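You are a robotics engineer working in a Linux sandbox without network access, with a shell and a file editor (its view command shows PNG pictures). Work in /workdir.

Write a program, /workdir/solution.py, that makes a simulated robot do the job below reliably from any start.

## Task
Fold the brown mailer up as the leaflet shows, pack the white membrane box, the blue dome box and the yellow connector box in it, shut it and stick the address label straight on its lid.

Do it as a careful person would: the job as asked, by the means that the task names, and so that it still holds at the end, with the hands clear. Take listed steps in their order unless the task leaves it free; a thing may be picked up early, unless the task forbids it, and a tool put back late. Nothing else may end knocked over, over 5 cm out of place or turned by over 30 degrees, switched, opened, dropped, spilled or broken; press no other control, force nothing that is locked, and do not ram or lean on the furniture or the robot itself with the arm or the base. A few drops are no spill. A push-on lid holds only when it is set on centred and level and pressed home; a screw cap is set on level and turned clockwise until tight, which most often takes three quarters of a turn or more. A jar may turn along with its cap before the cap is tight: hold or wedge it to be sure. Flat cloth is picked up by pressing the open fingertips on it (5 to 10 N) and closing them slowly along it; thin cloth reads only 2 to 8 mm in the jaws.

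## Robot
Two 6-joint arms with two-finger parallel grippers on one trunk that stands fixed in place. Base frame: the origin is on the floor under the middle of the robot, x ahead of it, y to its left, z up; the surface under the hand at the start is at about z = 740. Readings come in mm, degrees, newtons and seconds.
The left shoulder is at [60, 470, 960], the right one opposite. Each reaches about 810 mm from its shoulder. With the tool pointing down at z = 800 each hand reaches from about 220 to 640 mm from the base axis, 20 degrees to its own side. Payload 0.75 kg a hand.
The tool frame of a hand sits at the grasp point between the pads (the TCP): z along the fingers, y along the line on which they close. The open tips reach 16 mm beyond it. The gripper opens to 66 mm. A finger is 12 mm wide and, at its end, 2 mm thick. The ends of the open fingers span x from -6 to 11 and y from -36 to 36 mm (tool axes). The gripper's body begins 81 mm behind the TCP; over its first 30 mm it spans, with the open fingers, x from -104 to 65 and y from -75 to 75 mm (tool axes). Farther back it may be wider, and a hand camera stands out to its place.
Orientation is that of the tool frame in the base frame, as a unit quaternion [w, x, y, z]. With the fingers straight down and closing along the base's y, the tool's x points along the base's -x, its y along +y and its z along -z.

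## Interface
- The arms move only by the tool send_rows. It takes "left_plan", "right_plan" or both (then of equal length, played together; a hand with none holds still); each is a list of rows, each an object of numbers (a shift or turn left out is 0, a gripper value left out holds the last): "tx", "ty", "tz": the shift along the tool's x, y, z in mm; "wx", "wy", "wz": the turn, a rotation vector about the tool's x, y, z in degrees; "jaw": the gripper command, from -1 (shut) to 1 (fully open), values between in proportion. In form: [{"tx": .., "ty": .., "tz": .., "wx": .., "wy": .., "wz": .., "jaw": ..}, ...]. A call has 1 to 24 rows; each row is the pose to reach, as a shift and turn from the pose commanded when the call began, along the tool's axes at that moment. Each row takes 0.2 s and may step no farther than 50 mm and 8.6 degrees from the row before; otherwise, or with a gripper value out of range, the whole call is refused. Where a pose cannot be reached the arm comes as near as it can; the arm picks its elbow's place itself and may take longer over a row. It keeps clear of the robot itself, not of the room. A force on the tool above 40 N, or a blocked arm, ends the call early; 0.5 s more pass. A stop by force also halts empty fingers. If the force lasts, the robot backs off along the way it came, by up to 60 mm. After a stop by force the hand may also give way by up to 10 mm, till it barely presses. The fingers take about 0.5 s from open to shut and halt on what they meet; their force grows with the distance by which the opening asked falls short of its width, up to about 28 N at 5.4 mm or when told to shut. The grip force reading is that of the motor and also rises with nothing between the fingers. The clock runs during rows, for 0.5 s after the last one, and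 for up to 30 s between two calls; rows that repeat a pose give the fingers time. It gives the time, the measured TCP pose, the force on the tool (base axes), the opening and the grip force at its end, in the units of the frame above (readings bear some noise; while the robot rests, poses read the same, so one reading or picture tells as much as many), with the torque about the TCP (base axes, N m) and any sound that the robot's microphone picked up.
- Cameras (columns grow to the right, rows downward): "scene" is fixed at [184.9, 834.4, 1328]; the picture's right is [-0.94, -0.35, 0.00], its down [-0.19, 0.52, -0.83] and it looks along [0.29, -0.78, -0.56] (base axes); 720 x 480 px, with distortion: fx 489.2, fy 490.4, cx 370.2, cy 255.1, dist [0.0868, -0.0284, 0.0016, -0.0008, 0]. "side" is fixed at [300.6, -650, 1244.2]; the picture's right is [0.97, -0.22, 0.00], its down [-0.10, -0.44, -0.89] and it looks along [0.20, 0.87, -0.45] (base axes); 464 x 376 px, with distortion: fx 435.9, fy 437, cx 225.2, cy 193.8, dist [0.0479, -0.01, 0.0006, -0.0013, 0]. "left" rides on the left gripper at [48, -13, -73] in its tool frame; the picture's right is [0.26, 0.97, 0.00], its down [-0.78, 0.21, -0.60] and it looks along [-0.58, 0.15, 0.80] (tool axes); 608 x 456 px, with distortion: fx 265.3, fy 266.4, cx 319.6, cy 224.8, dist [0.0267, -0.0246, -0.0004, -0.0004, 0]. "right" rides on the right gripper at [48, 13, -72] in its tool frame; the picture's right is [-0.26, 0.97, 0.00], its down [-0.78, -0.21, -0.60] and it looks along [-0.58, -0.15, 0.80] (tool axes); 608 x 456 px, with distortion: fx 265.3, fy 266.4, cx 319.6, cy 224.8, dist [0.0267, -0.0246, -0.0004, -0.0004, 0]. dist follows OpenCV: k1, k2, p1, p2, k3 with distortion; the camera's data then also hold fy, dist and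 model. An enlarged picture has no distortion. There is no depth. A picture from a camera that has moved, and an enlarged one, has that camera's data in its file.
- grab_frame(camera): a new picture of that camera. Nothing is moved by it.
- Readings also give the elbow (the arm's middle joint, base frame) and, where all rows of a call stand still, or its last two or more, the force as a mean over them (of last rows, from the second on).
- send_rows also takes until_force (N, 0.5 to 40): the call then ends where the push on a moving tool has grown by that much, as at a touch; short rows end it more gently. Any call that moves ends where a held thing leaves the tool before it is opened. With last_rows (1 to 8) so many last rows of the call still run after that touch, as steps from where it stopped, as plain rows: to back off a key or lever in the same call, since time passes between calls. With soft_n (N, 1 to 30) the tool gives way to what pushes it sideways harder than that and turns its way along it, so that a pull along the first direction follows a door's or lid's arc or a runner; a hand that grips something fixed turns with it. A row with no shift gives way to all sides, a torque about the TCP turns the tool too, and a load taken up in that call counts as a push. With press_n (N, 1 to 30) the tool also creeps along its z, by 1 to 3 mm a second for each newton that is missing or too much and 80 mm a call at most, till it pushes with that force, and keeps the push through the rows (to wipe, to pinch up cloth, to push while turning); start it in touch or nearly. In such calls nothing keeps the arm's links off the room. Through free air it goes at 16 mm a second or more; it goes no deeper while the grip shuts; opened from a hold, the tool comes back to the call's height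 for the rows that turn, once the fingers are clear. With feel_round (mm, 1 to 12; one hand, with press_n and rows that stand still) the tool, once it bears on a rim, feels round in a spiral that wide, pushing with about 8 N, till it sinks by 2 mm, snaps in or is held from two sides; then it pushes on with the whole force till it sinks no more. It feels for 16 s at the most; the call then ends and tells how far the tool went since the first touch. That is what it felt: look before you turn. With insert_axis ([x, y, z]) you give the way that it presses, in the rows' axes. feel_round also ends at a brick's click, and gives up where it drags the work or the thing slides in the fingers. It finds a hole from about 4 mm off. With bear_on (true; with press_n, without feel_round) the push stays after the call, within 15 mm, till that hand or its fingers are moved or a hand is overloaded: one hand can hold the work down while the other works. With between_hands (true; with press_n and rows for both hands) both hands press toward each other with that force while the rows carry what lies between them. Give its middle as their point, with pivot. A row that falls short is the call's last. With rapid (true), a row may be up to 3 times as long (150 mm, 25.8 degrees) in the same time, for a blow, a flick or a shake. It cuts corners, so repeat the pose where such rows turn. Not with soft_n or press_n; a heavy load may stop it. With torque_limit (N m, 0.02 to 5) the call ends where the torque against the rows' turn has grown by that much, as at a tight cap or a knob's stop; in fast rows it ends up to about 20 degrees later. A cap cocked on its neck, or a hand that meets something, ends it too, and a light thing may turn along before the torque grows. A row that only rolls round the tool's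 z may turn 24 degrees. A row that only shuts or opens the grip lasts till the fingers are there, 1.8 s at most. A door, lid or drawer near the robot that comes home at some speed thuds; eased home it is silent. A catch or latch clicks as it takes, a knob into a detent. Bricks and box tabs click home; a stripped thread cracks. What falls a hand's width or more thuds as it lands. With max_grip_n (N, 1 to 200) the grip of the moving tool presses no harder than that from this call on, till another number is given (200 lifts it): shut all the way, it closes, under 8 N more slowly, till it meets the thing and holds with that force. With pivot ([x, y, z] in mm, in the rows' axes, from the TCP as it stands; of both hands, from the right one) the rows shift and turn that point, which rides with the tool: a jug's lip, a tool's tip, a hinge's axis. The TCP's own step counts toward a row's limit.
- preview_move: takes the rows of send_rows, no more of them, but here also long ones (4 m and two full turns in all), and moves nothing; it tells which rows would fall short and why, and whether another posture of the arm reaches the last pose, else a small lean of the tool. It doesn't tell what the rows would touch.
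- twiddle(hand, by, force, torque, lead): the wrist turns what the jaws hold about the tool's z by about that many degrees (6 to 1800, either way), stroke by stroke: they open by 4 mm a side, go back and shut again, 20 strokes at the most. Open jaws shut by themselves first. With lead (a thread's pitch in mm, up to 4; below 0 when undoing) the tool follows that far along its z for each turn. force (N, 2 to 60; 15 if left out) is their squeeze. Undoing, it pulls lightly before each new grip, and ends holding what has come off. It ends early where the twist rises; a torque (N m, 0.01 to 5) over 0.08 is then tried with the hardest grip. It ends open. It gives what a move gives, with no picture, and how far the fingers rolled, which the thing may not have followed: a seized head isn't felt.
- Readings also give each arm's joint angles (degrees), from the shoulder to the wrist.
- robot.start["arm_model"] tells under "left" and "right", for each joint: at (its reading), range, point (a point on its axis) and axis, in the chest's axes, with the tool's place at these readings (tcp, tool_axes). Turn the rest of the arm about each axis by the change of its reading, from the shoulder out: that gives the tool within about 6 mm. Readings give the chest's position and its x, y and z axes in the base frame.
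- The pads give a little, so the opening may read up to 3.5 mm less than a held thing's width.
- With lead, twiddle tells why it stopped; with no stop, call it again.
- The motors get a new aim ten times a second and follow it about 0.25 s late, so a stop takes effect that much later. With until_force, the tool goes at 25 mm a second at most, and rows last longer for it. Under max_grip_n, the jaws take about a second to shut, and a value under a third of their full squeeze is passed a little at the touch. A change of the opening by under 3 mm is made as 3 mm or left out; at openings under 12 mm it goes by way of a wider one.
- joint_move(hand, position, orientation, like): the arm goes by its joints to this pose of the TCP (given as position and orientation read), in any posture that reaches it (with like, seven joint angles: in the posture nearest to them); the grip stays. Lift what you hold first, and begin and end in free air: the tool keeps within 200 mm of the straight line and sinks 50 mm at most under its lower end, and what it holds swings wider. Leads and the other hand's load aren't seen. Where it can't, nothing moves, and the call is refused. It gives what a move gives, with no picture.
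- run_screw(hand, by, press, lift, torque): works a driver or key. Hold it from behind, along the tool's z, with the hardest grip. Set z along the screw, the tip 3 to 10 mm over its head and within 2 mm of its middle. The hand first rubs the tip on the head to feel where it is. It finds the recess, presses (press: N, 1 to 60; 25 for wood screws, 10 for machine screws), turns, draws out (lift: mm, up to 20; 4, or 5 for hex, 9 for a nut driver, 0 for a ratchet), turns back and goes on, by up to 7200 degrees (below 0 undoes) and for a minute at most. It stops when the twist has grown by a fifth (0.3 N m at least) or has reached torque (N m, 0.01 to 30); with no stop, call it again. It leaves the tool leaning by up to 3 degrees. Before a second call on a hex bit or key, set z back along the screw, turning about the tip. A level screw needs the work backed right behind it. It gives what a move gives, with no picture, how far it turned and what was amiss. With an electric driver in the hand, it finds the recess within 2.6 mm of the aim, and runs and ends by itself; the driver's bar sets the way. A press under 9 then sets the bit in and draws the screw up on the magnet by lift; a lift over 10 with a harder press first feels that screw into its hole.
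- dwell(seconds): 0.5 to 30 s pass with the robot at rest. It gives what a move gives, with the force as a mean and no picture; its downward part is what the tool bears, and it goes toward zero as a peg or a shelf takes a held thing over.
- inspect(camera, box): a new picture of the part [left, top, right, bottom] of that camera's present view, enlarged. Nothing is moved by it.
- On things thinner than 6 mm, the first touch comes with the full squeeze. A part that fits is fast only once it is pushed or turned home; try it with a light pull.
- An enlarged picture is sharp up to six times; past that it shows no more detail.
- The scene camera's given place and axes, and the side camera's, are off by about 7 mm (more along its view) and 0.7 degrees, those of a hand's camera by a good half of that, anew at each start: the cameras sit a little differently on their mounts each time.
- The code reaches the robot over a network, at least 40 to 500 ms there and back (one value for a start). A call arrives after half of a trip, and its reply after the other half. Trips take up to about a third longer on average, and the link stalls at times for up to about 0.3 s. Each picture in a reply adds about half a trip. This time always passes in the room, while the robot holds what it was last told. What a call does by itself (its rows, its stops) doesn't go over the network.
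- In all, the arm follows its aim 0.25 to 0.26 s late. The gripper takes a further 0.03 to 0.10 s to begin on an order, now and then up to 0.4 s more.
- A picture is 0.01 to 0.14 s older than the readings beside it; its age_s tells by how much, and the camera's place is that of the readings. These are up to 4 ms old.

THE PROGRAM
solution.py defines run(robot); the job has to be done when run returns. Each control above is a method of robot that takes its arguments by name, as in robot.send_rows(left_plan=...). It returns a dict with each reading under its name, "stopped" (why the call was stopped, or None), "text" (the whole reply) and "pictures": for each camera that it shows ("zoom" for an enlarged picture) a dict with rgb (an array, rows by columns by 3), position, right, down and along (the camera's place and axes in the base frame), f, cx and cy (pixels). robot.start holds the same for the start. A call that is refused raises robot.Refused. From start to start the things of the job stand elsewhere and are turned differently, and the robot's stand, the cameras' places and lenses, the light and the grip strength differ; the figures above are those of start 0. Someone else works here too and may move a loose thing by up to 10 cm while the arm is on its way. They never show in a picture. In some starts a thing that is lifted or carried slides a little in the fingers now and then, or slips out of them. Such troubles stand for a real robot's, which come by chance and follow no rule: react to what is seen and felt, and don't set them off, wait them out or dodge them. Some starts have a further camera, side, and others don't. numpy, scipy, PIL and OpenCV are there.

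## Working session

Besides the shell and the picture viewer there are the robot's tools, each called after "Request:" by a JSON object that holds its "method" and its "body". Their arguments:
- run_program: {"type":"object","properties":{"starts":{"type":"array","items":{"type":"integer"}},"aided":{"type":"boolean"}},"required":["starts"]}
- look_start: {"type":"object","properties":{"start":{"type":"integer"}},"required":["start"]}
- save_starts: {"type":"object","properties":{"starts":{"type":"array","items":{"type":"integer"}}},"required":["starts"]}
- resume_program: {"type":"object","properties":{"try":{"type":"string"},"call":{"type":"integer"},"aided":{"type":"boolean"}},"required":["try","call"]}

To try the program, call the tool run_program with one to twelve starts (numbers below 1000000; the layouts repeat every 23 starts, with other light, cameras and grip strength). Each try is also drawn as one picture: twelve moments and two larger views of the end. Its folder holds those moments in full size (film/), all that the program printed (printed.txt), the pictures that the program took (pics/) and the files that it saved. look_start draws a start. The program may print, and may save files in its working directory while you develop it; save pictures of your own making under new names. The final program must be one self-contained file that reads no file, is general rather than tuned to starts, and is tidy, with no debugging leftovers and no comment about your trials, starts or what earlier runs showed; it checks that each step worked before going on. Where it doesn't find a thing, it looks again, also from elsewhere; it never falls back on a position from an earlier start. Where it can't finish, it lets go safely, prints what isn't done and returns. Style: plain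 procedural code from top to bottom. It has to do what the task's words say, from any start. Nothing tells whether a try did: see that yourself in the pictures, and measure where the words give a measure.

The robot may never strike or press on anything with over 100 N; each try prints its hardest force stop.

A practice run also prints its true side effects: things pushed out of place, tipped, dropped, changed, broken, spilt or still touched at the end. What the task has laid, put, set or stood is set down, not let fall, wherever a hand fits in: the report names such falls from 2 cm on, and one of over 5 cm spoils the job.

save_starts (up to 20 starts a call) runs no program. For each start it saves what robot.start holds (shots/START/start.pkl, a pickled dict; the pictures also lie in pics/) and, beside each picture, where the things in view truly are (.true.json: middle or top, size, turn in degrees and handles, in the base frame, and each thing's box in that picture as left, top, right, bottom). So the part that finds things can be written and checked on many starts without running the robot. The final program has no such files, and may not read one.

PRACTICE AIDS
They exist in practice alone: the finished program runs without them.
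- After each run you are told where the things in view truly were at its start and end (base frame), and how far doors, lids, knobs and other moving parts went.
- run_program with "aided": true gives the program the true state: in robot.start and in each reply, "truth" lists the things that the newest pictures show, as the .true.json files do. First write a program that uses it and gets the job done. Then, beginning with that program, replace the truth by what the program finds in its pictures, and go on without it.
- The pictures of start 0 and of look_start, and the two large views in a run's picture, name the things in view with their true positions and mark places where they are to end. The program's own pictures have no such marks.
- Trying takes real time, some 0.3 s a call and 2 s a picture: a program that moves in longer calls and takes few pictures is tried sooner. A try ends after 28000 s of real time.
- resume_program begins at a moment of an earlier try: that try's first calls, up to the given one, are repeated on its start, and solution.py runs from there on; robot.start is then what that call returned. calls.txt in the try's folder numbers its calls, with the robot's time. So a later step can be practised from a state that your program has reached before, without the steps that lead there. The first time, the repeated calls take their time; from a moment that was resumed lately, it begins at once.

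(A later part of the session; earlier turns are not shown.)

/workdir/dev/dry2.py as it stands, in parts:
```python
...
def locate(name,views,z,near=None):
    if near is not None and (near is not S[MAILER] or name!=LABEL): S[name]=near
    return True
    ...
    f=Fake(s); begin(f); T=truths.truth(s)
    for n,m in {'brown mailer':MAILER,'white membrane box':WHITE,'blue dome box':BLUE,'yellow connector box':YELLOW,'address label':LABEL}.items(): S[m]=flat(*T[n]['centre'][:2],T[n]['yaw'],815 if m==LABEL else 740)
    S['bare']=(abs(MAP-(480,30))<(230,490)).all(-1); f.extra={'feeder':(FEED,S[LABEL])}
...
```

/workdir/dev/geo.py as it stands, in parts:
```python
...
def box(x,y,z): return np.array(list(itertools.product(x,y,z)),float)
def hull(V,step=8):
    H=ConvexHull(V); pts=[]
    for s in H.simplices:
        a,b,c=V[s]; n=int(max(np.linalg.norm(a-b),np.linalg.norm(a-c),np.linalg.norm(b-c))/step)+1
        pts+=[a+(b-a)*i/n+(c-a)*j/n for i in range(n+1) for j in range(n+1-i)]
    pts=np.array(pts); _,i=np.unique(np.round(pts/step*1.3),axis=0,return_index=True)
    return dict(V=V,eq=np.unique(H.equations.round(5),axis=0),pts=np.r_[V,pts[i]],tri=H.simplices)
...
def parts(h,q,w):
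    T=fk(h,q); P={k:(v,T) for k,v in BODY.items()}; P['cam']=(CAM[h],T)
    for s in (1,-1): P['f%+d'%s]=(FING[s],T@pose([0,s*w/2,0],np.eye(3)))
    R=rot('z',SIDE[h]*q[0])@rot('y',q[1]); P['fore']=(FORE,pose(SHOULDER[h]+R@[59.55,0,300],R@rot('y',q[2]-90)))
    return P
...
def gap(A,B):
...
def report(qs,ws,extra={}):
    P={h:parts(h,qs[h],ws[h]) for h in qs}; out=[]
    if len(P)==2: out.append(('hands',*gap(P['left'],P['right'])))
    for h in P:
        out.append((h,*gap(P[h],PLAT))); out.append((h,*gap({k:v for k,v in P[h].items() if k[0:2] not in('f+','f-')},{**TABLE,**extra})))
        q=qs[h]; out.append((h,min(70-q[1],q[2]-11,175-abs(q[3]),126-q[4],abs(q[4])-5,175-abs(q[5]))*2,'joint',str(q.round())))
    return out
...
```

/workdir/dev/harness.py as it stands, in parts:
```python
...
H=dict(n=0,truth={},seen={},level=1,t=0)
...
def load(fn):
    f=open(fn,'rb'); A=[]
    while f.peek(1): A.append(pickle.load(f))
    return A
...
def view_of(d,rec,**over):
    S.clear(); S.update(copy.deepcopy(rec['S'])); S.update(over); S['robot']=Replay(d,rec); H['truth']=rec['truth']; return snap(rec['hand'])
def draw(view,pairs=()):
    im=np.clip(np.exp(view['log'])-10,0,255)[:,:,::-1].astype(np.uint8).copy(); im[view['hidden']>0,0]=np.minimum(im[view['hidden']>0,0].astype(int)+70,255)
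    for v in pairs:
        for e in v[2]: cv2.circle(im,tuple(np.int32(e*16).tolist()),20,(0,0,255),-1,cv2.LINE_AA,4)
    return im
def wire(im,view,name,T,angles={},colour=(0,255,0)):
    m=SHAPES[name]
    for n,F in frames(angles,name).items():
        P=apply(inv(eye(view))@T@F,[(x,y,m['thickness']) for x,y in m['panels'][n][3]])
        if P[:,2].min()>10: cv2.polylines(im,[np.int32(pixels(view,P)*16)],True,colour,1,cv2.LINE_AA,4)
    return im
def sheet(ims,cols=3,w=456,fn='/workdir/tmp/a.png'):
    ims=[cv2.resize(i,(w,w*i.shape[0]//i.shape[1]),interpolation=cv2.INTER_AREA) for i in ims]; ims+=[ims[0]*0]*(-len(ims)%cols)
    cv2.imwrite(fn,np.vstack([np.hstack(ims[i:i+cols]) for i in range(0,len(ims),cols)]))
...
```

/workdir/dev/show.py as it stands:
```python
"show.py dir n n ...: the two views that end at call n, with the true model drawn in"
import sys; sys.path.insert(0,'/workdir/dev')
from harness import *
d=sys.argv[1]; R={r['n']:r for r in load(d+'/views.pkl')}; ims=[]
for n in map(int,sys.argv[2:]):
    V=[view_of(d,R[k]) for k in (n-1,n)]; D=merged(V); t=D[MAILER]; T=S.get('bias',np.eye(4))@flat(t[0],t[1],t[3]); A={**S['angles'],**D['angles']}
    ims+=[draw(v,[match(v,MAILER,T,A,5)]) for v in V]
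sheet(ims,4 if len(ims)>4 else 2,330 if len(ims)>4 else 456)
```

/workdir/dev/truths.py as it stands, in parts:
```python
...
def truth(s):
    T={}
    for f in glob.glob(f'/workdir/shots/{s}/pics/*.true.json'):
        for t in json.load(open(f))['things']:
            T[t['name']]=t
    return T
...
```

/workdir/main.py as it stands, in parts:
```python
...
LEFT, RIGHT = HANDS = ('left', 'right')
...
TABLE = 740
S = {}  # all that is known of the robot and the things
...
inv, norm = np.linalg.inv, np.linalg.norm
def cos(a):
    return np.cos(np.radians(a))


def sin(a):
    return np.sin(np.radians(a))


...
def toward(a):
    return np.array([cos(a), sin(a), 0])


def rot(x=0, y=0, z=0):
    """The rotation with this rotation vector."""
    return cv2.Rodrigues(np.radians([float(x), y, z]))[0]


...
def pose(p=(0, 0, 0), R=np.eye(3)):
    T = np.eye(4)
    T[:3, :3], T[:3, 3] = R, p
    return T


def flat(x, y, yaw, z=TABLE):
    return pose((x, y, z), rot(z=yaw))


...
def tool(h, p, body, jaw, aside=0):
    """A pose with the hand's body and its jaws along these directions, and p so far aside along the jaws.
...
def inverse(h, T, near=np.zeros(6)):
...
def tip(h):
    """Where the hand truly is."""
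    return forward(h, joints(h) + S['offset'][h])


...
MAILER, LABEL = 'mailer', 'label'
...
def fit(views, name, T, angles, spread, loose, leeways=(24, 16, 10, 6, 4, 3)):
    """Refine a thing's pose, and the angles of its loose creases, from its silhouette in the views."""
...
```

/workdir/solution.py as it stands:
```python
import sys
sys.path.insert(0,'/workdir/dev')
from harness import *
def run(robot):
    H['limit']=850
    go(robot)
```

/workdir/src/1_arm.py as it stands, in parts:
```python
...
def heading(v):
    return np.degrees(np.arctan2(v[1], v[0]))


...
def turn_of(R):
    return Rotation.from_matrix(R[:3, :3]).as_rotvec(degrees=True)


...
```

```bash
cd /workdir; cat > tmp/lab.py <<'P'
import sys; sys.path[:0]=['/workdir/dev','/workdir']
import geo,truths,main
from main import *
FEED=geo.hull(geo.box((-60,60),(0,119),(-75,0)),8)
def nip(slope,az,roll): return tool(RIGHT, np.array((27, -13, .3)), toward(az) * cos(slope) + Z * sin(slope), Z)@pose(R=rot(z=roll))
for cand in ((22,-22,0),(22,-15,10),(22,-15,-10),(30,-10,15),(38,-6,15),(38,-10,20),(46,-6,20),(54,-6,20)):
    N=nip(*cand); o=[]
    for st in (7,15,21,4,11,17):
        t=truths.truth(st)['address label']; T=flat(*t['centre'][:2],t['yaw'],815); W=[]
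        for G in (N,pose((14,-3,6))@N):
            q=inverse(RIGHT,T@G); r=geo.report({RIGHT:q},{RIGHT:24},{'feeder':(FEED,T)}); W.append(r[0][1:3])
        o.append('%d: %.0f%s [%s]'%(st,*min(W),','.join('%.0f'%x for x in q[2:5])))
    P=geo.parts(RIGHT,inverse(RIGHT,T@N),24)
    print(cand,N[:3,1].round(2),'finger %.1f'%geo.gap({k:P[k] for k in ('f+1','f-1')},{'f':(FEED,T)})[0],' | '.join(o))
P
python3 tmp/lab.py; grep -rn "preview" dev/*.py runs/*/solution.py | head -3;  python3 - <<'P'
import cv2,numpy as np
a=cv2.imread('/workdir/runs/104_start9/v651.png'); b=cv2.imread('/workdir/runs/104_start9/v659.png')
cv2.imwrite('/workdir/tmp/a.png',np.hstack([cv2.resize(a[40:280,180:480],None,fx=2,fy=2),cv2.resize(b[60:300,60:360],None,fx=2,fy=2)]))
P
```

```text
(22, -22, 0) [-0.35  0.14  0.93] finger 8.9 7: -9rail [171,103,72] | 15: -18rail [172,-160,94] | 21: 10wrist [170,137,84] | 4: 26cam [157,99,68] | 11: 145fore [121,173,44] | 17: 37wrist [155,174,69]
(22, -15, 10) [-0.31  0.26  0.91] finger 8.6 7: -7rail [167,94,68] | 15: -16rail [172,178,98] | 21: 14wrist [166,123,76] | 4: 38cam [152,90,68] | 11: 153fore [120,158,44] | 17: 44wrist [154,160,68]
(22, -15, -10) [-0.4  -0.07  0.91] finger 5.5 7: 5rail [167,94,68] | 15: -7rail [172,178,97] | 21: 13cam [166,123,76] | 4: 33cam [152,90,68] | 11: 153fore [120,158,44] | 17: 40wrist [154,160,68]
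(30, -10, 15) [-0.43  0.34  0.84] finger 7.6 7: -6rail [166,91,60] | 15: -16rail [172,165,71] | 21: 19rail [164,116,61] | 4: 49cam [150,83,61] | 11: 167fore [117,140,33] | 17: 70wrist [151,148,51]
(38, -6, 15) [-0.56  0.32  0.76] finger 6.7 7: 3rail [164,85,52] | 15: -6rail [169,154,47] | 21: 27rail [161,107,48] | 4: 54cam [148,76,54] | 11: 181fore [112,115,24] | 17: 89wrist [147,135,37]
(38, -10, 20) [-0.51  0.44  0.74] finger 6.9 7: -1rail [167,90,52] | 15: -8rail [170,165,48] | 21: 15rail [163,114,48] | 4: 56cam [150,80,53] | 11: 181fore [113,125,21] | 17: 86wrist [149,144,36]
(46, -6, 20) [-0.64  0.41  0.65] finger 6.0 7: 7rail [164,81,44] | 15: 4rail [165,149,28] | 21: 24rail [159,100,37] | 4: 62cam [147,71,47] | 11: 195fore [107,82,18] | 17: 107wrist [144,122,24]
(54, -6, 20) [-0.72  0.42  0.55] finger 5.5 7: 18rail [162,72,36] | 15: 14rail [160,130,13] | 21: 30rail [156,84,28] | 4: 66cam [146,62,41] | 11: 207fore [102,44,21] | 17: 113rail [139,91,16]
runs/005_start14/solution.py:23:    r=robot.preview_move(left_plan=[{'tx':-100*i} for i in range(1,6)])
runs/092_start12/solution.py:14:            r=robot.preview_move(left_plan=[row(S['cmd'][h],up(T,120)),row(S['cmd'][h],T)])
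```

View /workdir/tmp/a.png

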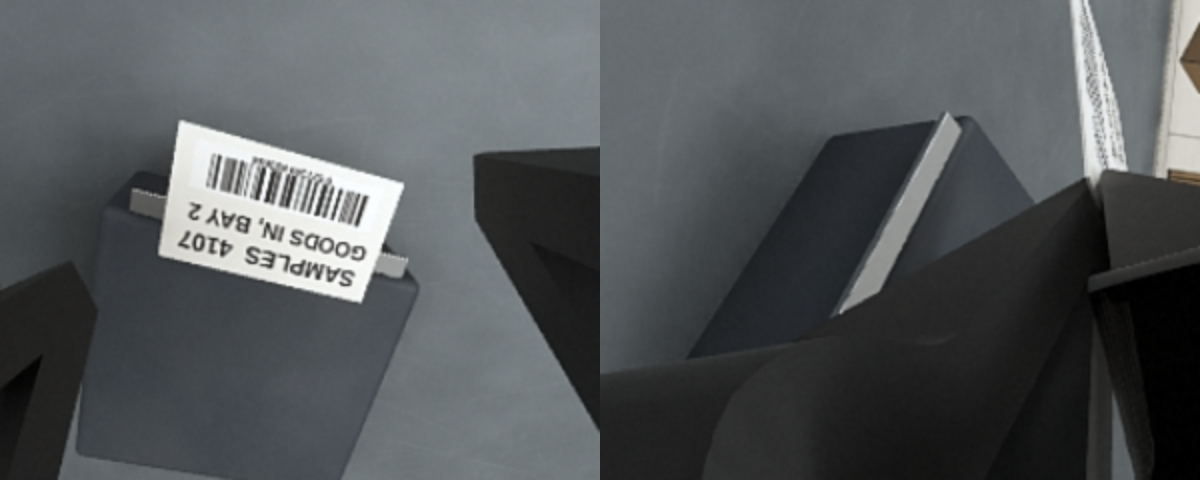

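```bash
cd /workdir; sed -i 's/^for cand in .*/BAR=geo.hull(geo.box((-51,51),(-1,8),(-5,0)),3); FEED=geo.hull(geo.box((-60,60),(6,119),(-75,0)),8)\nfor cand in ((22,-15,-6),(26,-8,-10),(30,0,-12),(34,0,-20),(34,6,-12),(40,0,-12),(40,8,-10),(40,14,0),(46,10,-10),(46,20,0)):/; s/{.f.:(FEED,T)}/{"f":(FEED,T),"b":(BAR,T)}/' tmp/lab.py; python3 tmp/lab.py; sed -n 10,20p runs/092_start12/solution.py; head -c 900 runs/092_start12/printed.txt; head -c 600 runs/092_start12/out.txt
```

```text
(22, -15, -6) [-0.39 -0.    0.92] finger 6.2 7: 4rail [167,94,68] | 15: -9rail [172,178,97] | 21: 14wrist [166,123,76] | 4: 33cam [152,90,68] | 11: 153fore [120,158,44] | 17: 41wrist [154,160,68]
(26, -8, -10) [-0.45 -0.11  0.89] finger 2.2 7: 14cam [164,87,64] | 15: 2rail [172,158,81] | 21: 20cam [163,112,66] | 4: 43cam [148,82,65] | 11: 169fore [117,140,39] | 17: 59wrist [151,145,59]
(30, 0, -12) [-0.49 -0.21  0.85] finger -1.8 7: 18cam [160,79,61] | 15: 15rail [169,140,65] | 21: 26cam [158,99,59] | 4: 54cam [143,72,64] | 11: 179fore [112,118,37] | 17: 78wrist [147,128,51]
(34, 0, -20) [-0.53 -0.34  0.78] finger -3.9 7: 16cam [160,78,57] | 15: 16cam [168,140,55] | 21: 27cam [158,98,54] | 4: 53cam [144,71,60] | 11: 186fore [111,111,32] | 17: 87wrist [146,126,45]
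(34, 6, -12) [-0.52 -0.26  0.81] finger -4.1 7: 23cam [157,72,59] | 15: 23cam [165,127,54] | 21: 33cam [155,90,55] | 4: 61cam [140,65,63] | 11: 192fore [108,101,36] | 17: 97wrist [143,114,46]
(40, 0, -12) [-0.63 -0.21  0.75] finger -1.6 7: 31cam [161,77,52] | 15: 20rail [166,138,42] | 21: 35cam [158,95,47] | 4: 53cam [144,69,55] | 11: 194fore [108,96,27] | 17: 99wrist [144,119,36]
(40, 8, -10) [-0.6  -0.26  0.75] finger -3.4 7: 33cam [156,69,54] | 15: 31rail [163,120,43] | 21: 39cam [153,84,49] | 4: 63cam [139,61,59] | 11: 201fore [104,85,34] | 17: 112wrist [141,104,39]
(40, 14, 0) [-0.62 -0.16  0.77] finger -4.1 7: 41cam [153,63,56] | 15: 35rail [160,108,44] | 21: 47cam [150,77,52] | 4: 71cam [136,57,62] | 11: 205fore [101,78,39] | 17: 123wrist [137,95,42]
(46, 10, -10) [-0.67 -0.29  0.68] finger -2.8 7: 40cam [155,64,50] | 15: 37rail [160,109,34] | 21: 46cam [151,77,44] | 4: 64cam [139,56,55] | 11: 209fore [100,68,33] | 17: 127wrist [138,91,34]
(46, 20, 0) [-0.68 -0.25  0.69] finger -3.0 7: 48cam [150,56,54] | 15: 46rail [156,92,39] | 21: 54cam [146,67,49] | 4: 76cam [133,49,60] | 11: 215fore [95,62,43] | 17: 141cam [133,78,40]
      for z in (45,60):
        lo,hi=250,420
        for i in range(6):
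            x=(lo+hi)/2; T=pose([x,100,740],rot('z',-90))@at(h,(25,0,z),(0,cs(d),sn(d)),(0,-sn(d),cs(d)))@UNTIP
            r=robot.preview_move(left_plan=[row(S['cmd'][h],up(T,120)),row(S['cmd'][h],T)])
            if 'body' in r['text']: lo=x
            else: hi=x
        T[0,3]+=hi-x; P=geo.parts(h,ik(h,T),2)
        log(d,z,round(hi),(T@WRIST)[:3,3],{k:round(geo.gap({k:v},geo.PLAT)[0]) for k,v in P.items() if k in('rail','wrist','fore','d405')},ik(h,T))
resumed 178.7 178.7
150 45 343 [155.6 121.0 893.1] {'rail': 38, 'd405': 30, 'wrist': 14, 'fore': 32} [ 74.7  37.4 116.4 -88.9  56.7  59.3]
150 60 316 [129.1 121.0 908.1] {'rail': 11, 'd405': 16, 'wrist': 15, 'fore': 47} [ 78.8  34.2 118.4 -84.6  58.6  58.1]
144 45 316 [141.4 121.0 912.1] {'rail': 11, 'd405': 18, 'wrist': 15, 'fore': 51} [ 76.9  33.8 118.0 -81.6  52.8  54.6]
144 60 316 [141.4 121.0 927.1] {'rail': 11, 'd405': 27, 'wrist': 30, 'fore': 66} [ 76.9  31.2 118.4 -80.0  53.1  51.9]
138 45 314 [153.0 121.0 929.7] {'rail': 10, 'd405': 27, 'wrist': 29, 'fore': 68} [ 75.1  31.0 117.7 -75.
```

```bash
cd /workdir; python3 - <<'P'
import sys; sys.path.insert(0,'dev')
from harness import *
ims=[]
for s in (9,2):
    d=f'runs/104_start{s}'; R=load(d+'/views.pkl')
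    v=view_of(d,R[-4])
    G=tool(RIGHT,np.array((27,-12,.3)),toward(-22),Z)
    for dyaw in (0,12,-20):
        T0=tip(RIGHT)@inv(G)@pose((27,-12,0),rot(z=dyaw))@pose((-27,12,0))
        f=fit([v],LABEL,T0,{},(8,8,2,4,6,15),{},(30,20,12,6,4,3))
        D=inv(tip(RIGHT)@inv(G))@f['pose']
        print(s,dyaw,'%.2f'%f['share'],f['hits'],D[:3,3],turn_of(D),f['pose'][:3,3],'%.1f'%heading(f['pose'][:,0]),'%.1f'%(heading(f['pose'][:,1])-90),R[-4]['truth'][LABEL])
    ims.append(wire(draw(v,f['pairs']),v,LABEL,f['pose']))
    v=view_of(d,R[-2]); H['out']=sys.stdout
    print(main.locate(LABEL,[v],TABLE+51,S[MAILER]), (inv(S[MAILER])@S[LABEL])[:3,3], turn_of(inv(S[MAILER])@S[LABEL]))
sheet(ims,2,600)
P
```

```text
9 0 0.99 80 [ 0.4 -0.6 -3.7] [ 2.0 -4.8 -0.3] [372.7  88.7 823.9] -83.2 -86.1 (370.0, 91.0, 824.0, -84.0, 29)
9 12 0.99 80 [ 0.4 -0.7 -3.6] [ 2.0 -4.8 -0.3] [372.7  88.7 823.9] -83.2 -86.1 (370.0, 91.0, 824.0, -84.0, 29)
9 -20 0.99 80 [ 0.4 -0.6 -3.7] [ 2.1 -4.9 -0.3] [372.7  88.6 823.8] -83.2 -86.1 (370.0, 91.0, 824.0, -84.0, 29)
#0  label ok 0.91 0.99/96 371,90,-87 -2.1,2.0,-0.5
True [18.7 -3.1 51.0] [ 0.0  0.0 -1.4]
2 0 0.99 79 [ 4.4  3.1 -3.6] [-1.1 -5.6 -0.2] [366.5  84.5 823.8] -86.5 -91.1 (367.0, 85.0, 822.0, -87.0, 30)
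2 12 0.99 79 [ 4.4  3.0 -3.5] [-1.2 -5.6 -0.2] [366.5  84.6 823.9] -86.5 -91.1 (367.0, 85.0, 822.0, -87.0, 30)
2 -20 0.99 79 [ 4.5  3.1 -3.6] [-1.1 -5.7 -0.2] [366.6  84.5 823.8] -86.5 -91.1 (367.0, 85.0, 822.0, -87.0, 30)
#0  label ok 0.79 0.84/81 369,72,-89 0.4,-13.2,-0.3
True [37.2  3.5 51.0] [0.0 0.0 0.0]
```

```bash
cd /workdir; for s in 1 2 7 9 11; do awk '/== fold the back wall/{f=1} /== shut/{f=0} f' runs/104_start$s/out.txt | grep -E "LOOK|LOST" | awk '{split($4,a,"/"); if (a[1]<0.88 || a[2]<90) print}' | cut -c1-170; echo; done; n=$(grep -m1 LOST runs/104_start9/out.txt | cut -d' ' -f1 | tr -d '#'); python3 dev/show.py runs/104_start9 $((n-1)) $n
```

```text
#252 back_wall:1063 LOOK 0.83/196 was 1.1,0.9,0.0 is -0.5,1.7,-0.0
#267 back_wall:1075 LOOK 0.85/127 was 1.1,-3.0,-1.0 is -2.6,0.2,-0.2 ri=46+12
#295 front_wall:1119 LOOK 0.89/54 was 1.1,-1.1,0.0 is 0.6,0.3,-1.0 front=81+2
#332 change_hands:1125 LOOK 0.94/61 was 1.1,-1.4,0.3 is 2.1,-3.4,-0.0 ri=20-7
#352 fold_ears:1189 LOOK 0.93/81 was 1.2,-2.8,-0.3 is 1.0,-2.0,-0.0 lbe=~90 rbe=93+8 ro=43-6
#361 fold_ears:1189 LOOK 0.92/47 was 1.0,-2.0,-0.0 is 0.9,0.3,-0.7 lfe=~90 rbe=93+8 ro=43-6
#385 lock_side:1254 LOOK 0.93/71 was 1.9,-0.7,-0.7 is 0.1,0.7,-0.6 rbe=93+8 ro=43-6
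#404 lock_side:1269 LOOK 0.95/52 was 3.1,-1.3,-0.6 is 2.3,-0.6,0.1 li=97-7 lo=90+0 lt=82+8 rbe=93+8 ro=43-6
#440 lock_side:1269 LOOK 0.99/87 was 1.1,-0.2,0.5 is -0.0,-1.3,-0.1 li=98-8 lt=82+14 ri=98-8 ro=90+0 rt=82+8

#250 back_wall:1075 LOOK 0.81/149 was -6.2,-2.9,-1.1 is -2.4,3.1,0.1 lid=27+6 tuck=-25+5
#279 front_wall:1119 LOST 0.00/0 was 1.9,-1.8,0.9 is 1.9,-1.8,0.9 back=89+8 front=82+6
#306 front_wall:1119 LOOK 0.92/82 was 1.9,-0.8,-0.1 is 0.8,-0.3,-0.9 front=82+0
#324 fold_ears:1189 LOOK 0.87/81 was -1.2,-2.1,-1.6 is -0.3,-2.1,-0.5 rfe=~90
#343 change_hands:1125 LOOK 0.92/60 was 0.7,-0.1,0.5 is 1.2,-0.7,-0.2 back=78+4 ri=19-7
#363 fold_ears:1189 LOOK 0.82/67 was 0.2,-2.5,-0.1 is 0.2,-4.2,0.0 lbe=~90 rfe=85+4
#372 fold_ears:1189 LOOK 0.94/45 was -3.8,-2.2,2.0 is 1.6,-0.8,-0.3 lfe=~90 rfe=85+4
#414 lock_side:1269 LOOK 0.93/63 was 2.1,-5.3,-0.4 is 0.5,-1.1,0.2 li=96-6 lo=89+1 lt=83+7 rfe=85+4
#450 lock_side:1269 LOOK 0.96/78 was 0.6,1.1,2.1 is 0.7,-0.3,0.6 lbe=90-5 li=96-6 lt=84+13 ri=98-8 ro=90+0 rt=81+9
#572 pack:1412 LOOK 0.78/148 was -1.0,-1.9,-0.0 is -0.0,-1.0,0.0 lbe=89-6 lo=89-5 lt=84+13 lw=91-5 rt=80+9

#285 front_wall:1119 LOST 0.00/0 was 3.2,-1.6,0.4 is 3.2,-1.6,0.4 back=93+5 front=81+7
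#312 front_wall:1119 LOOK 0.95/69 was 1.2,0.4,0.4 is -0.3,-0.1,-0.4 front=80+3
#321 fold_ears:1189 LOOK 0.83/91 was -0.3,-0.1,-0.4 is -1.7,-3.4,0.3 front=81+6 rbe=~90 ri=33+7
#330 fold_ears:1189 LOOK 0.81/61 was -3.7,-5.4,-1.7 is -0.5,-1.2,-0.3 front=80+5 rfe=~90
#349 change_hands:1125 LOOK 0.87/59 was -0.5,-1.2,-0.3 is 0.6,-2.0,-0.7 ri=19-6
#369 fold_ears:1189 LOOK 0.90/79 was 1.6,-2.9,-0.1 is 1.4,-3.2,-0.1 lbe=~90 rfe=85+6 rt=35+5
#378 fold_ears:1189 LOOK 0.93/50 was -0.6,-1.2,1.9 is 1.6,1.3,0.3 lfe=~90 rfe=85+6 rt=35+5
#419 lock_side:1269 LOOK 0.88/56 was 3.4,-3.4,-1.2 is 2.0,0.3,-0.2 li=95-5 lo=89+1 lt=84+6 rfe=85+6 rt=35+5
#453 lock_side:1269 LOOK 0.98/80 was -0.7,1.1,1.3 is -1.7,0.6,0.2 li=96-6 lt=85+14 ri=92-2 ro=89-1 rt=87-17

#286 back_wall:1075 LOOK 0.78/68 was 2.8,-1.6,-0.9 is -1.6,-2.1,-0.4
#314 front_wall:1119 LOST 0.00/0 was 0.8,-3.7,0.1 is 0.8,-3.7,0.1 front=81+7
#341 front_wall:1119 LOOK 0.93/65 was 2.8,-6.7,0.1 is -0.0,-2.3,-0.2 front=81+2
#350 fold_ears:1189 LOOK 0.93/88 was -0.0,-2.3,-0.2 is -0.4,-3.8,0.1 rbe=~90
#359 fold_ears:1189 LOOK 0.90/46 was -3.4,-5.8,-1.9 is -0.6,-2.3,-0.1 li=38+6 rfe=~90
#378 change_hands:1125 LOOK 0.92/60 was 1.4,-0.3,0.9 is 1.8,-1.3,0.3 li=38+6 ri=18-7
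#398 fold_ears:1189 LOOK 0.89/76 was -0.5,-3.0,-0.8 is -0.6,-3.3,-0.6 lbe=~90 rt=38+4
#407 fold_ears:1189 LOOK 0.93/52 was -0.6,-3.3,-0.6 is -0.4,-0.1,-0.6 lfe=~90 rt=38+4
#431 lock_side:1254 LOOK 0.95/71 was 0.6,-0.1,-0.6 is -0.3,0.8,0.1 rt=38+4
#449 lock_side:1269 LOOK 0.96/53 was 0.7,-0.2,-0.9 is 0.2,-0.5,-0.5 li=94-4 lo=89-0 lt=85+5 rt=38+4
#485 lock_side:1269 LOOK 0.98/60 was 2.1,-1.2,1.3 is 2.7,-0.9,-0.0 li=95-4 lt=86+12 ri=97-7 ro=90-1 rt=82+8
#489 fold_wing:1336 LOOK 0.98/89 was 2.7,-0.9,-0.0 is 1.1,-0.9,0.2 lt=86+12 rw=~0
#607 pack:1412 LOOK 0.71/117 was 1.9,-0.2,-0.5 is 0.4,-1.3,-0.3 lt=85+11 rt=81+11 rw=92+5

#334 front_wall:1119 LOOK 0.94/46 was 2.8,-2.2,0.2 is -0.4,0.1,-0.0 front=81-1
#352 fold_ears:1189 LOOK 0.93/66 was -4.5,-2.8,-1.9 is -1.3,1.1,-0.2 rfe=~90
#371 change_hands:1125 LOOK 0.96/50 was -0.3,2.1,0.8 is -1.9,0.3,0.3 ri=18-5
#391 fold_ears:1189 LOOK 0.91/85 was -2.1,-2.0,-0.3 is -2.1,-0.9,-0.3 lbe=~90
#400 fold_ears:1189 LOOK 0.96/50 was -3.1,0.1,-0.3 is -1.8,-0.1,-0.7 lfe=~90
#424 lock_side:1254 LOOK 0.95/73 was -1.8,-1.1,-0.7 is -2.1,-1.0,-0.7
#442 lock_side:1269 LOOK 0.96/50 was -2.1,-1.0,-0.7 is 1.5,-1.6,-0.7 li=92-2 lo=89+0 lt=87+3
#477 lock_side:1269 LOOK 0.97/72 was 2.1,-0.9,1.6 is -2.1,-1.0,0.5 lt=89+8 ri=92-2 ro=89+2 rt=87+13
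Traceback (most recent call last):
  File "/workdir/dev/show.py", line 6, in <module>
    V=[view_of(d,R[k]) for k in (n-1,n)]; D=merged(V); t=D[MAILER]; T=S.get('bias',np.eye(4))@flat(t[0],t[1],t[3]); A={**S['angles'],**D['angles']}
                 ~^^^
KeyError: 312
```

View /workdir/tmp/a.png

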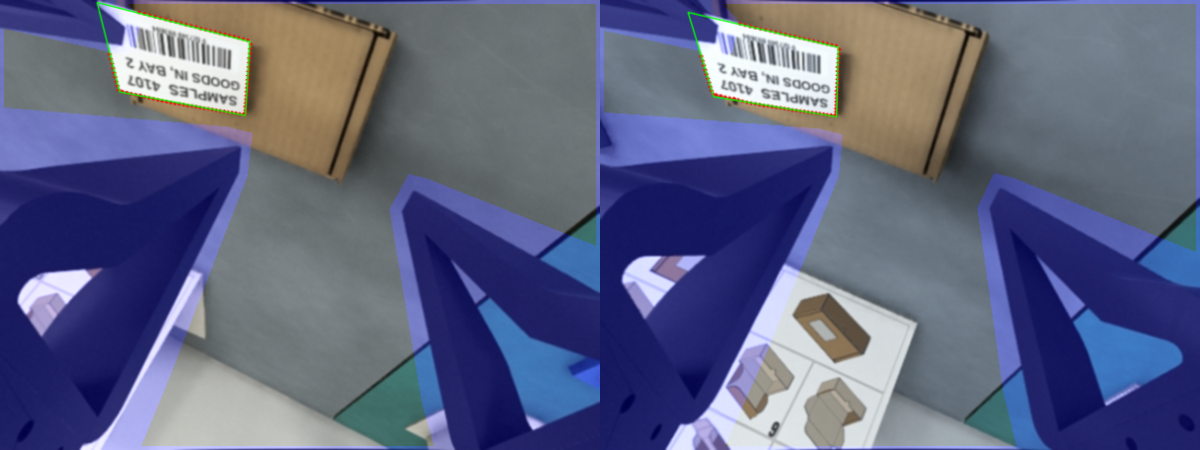

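```bash
cd /workdir; cat dev/show.py; python3 dev/show.py runs/104_start9 314 407 449 607 286 378
```

```text
"show.py dir n n ...: the two views that end at call n, with the true model drawn in"
import sys; sys.path.insert(0,'/workdir/dev')
from harness import *
d=sys.argv[1]; R={r['n']:r for r in load(d+'/views.pkl')}; ims=[]
for n in map(int,sys.argv[2:]):
    V=[view_of(d,R[k]) for k in (n-1,n)]; D=merged(V); t=D[MAILER]; T=S.get('bias',np.eye(4))@flat(t[0],t[1],t[3]); A={**S['angles'],**D['angles']}
    ims+=[draw(v,[match(v,MAILER,T,A,5)]) for v in V]
sheet(ims,4 if len(ims)>4 else 2,330 if len(ims)>4 else 456)
```

View /workdir/tmp/a.png

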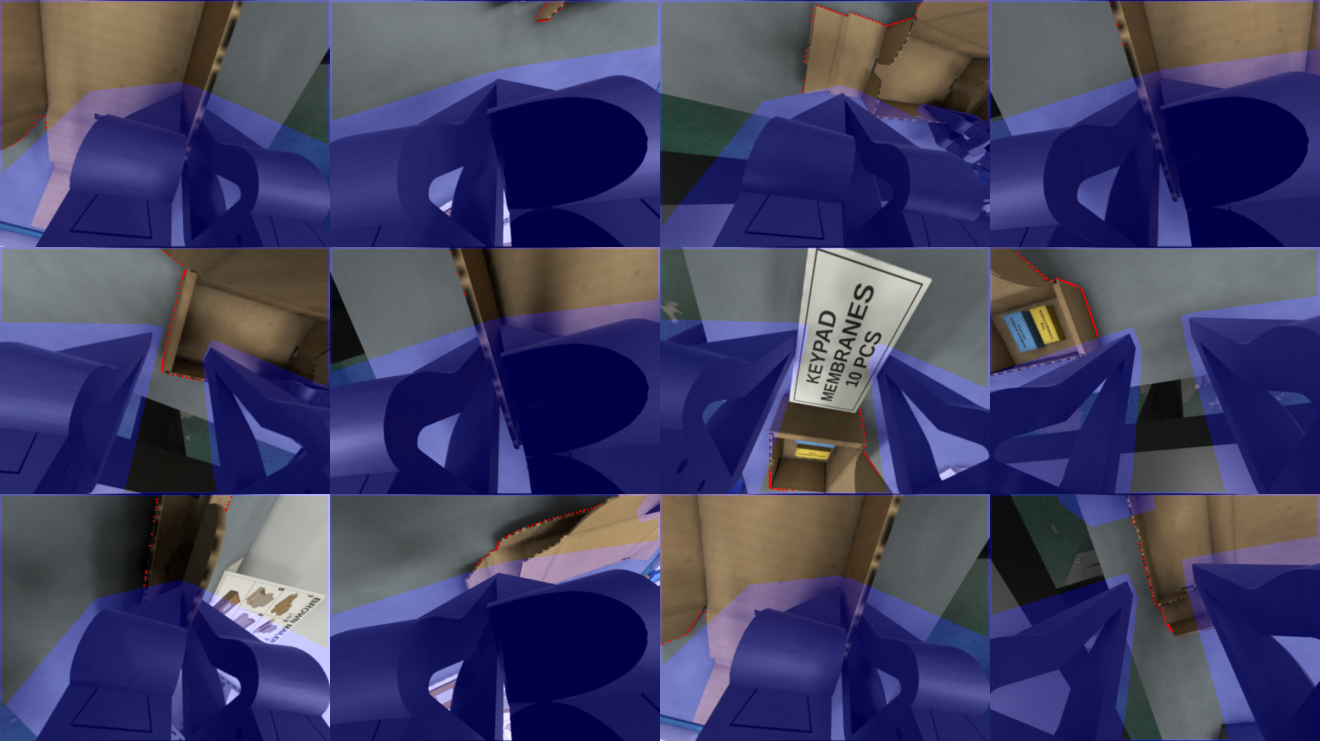

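```bash
cd /workdir; for s in 1 2 3 4 7 9 10 11 13 14 15 17; do echo -n "$s: "; grep -E " park" runs/104_start$s/out.txt | awk '{printf "%s %s %s | ",$3,$5,$8}'; echo; done; grep -B2 -A4 LOST runs/104_start15/out.txt | head -12 | cut -c1-150; python3 - <<'P'
import sys; sys.path.insert(0,'dev')
from harness import *
ims=[]
for s in (3,13):
    d=f'runs/104_start{s}'; R=[r for r in load(d+'/views.pkl') if 'park' in r['where'].split('>')[-1]]
    ims+=[cv2.imread(d+'/v%03d.png'%r['n']) for r in R[-2:]]
    b=np.uint8(R[-1]['S']['bare'])*255; ims.append(cv2.cvtColor(cv2.resize(b.T[::-1,::-1],(608,456),interpolation=cv2.INTER_NEAREST),cv2.COLOR_GRAY2BGR))
sheet(ims,3,400)
P
```

```text
1: blue ok 586,401,-179 | white ok 393,444,-180 | yellow ok 593,351,-179 | 
2: white ok 586,400,-180 | blue ok 591,467,-180 | yellow ok 514,463,-180 | 
3: yellow ok 585,400,-180 | white ok 590,567,-180 | 
4: blue ok 588,402,-180 | yellow ok 588,349,-179 | white ok 588,475,180 | 
7: yellow ok 585,403,-180 | blue ok 593,461,-180 | white ok 484,442,-179 | 
9: yellow ok 588,402,-180 | blue ok 591,455,-179 | white ok 488,442,-179 | 
10: white ok 583,402,-180 | yellow ok 586,469,-0 | blue ok 502,466,180 | 
11: white ok 591,401,-180 | blue ok 587,469,-180 | yellow ok 492,415,-179 | 
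13: blue ok 589,442,-180 | white ok 596,513,-180 | 
14: blue ok 591,401,-0 | yellow ok 586,457,-0 | white ok 483,441,-0 | 
15: blue ok 593,400,-179 | yellow ok 590,456,-0 | white ok 492,442,-180 | 
17: blue ok 589,402,-180 | white ok 590,474,-180 | yellow ok 595,351,180 | 
#54 park:894 blue box ok 0.85 0.99/78 593,400,-179 -0.7,0.7,-0.2
#56 approach:823 yellow box ok 0.82 0.97/67 471,370,-26 0.6,-0.0,-0.3
#63 approach:823 yellow box LOST 0.26 0.00/0 548,436,-124 150.0,70.0,86.0
#76 :687 yellow box ok 0.82 0.99/136 398,365,-30 -0.0,-0.5,-0.2
#78 approach:823 yellow box ok 0.86 0.99/68 399,366,-30 0.6,0.1,-0.5
#85 park:894 yellow box ok 0.84 0.97/67 590,456,-0 -0.9,0.4,-0.2
#87 approach:823 white box ok 0.88 0.98/62 607,255,-54 -2.7,0.3,0.5
```

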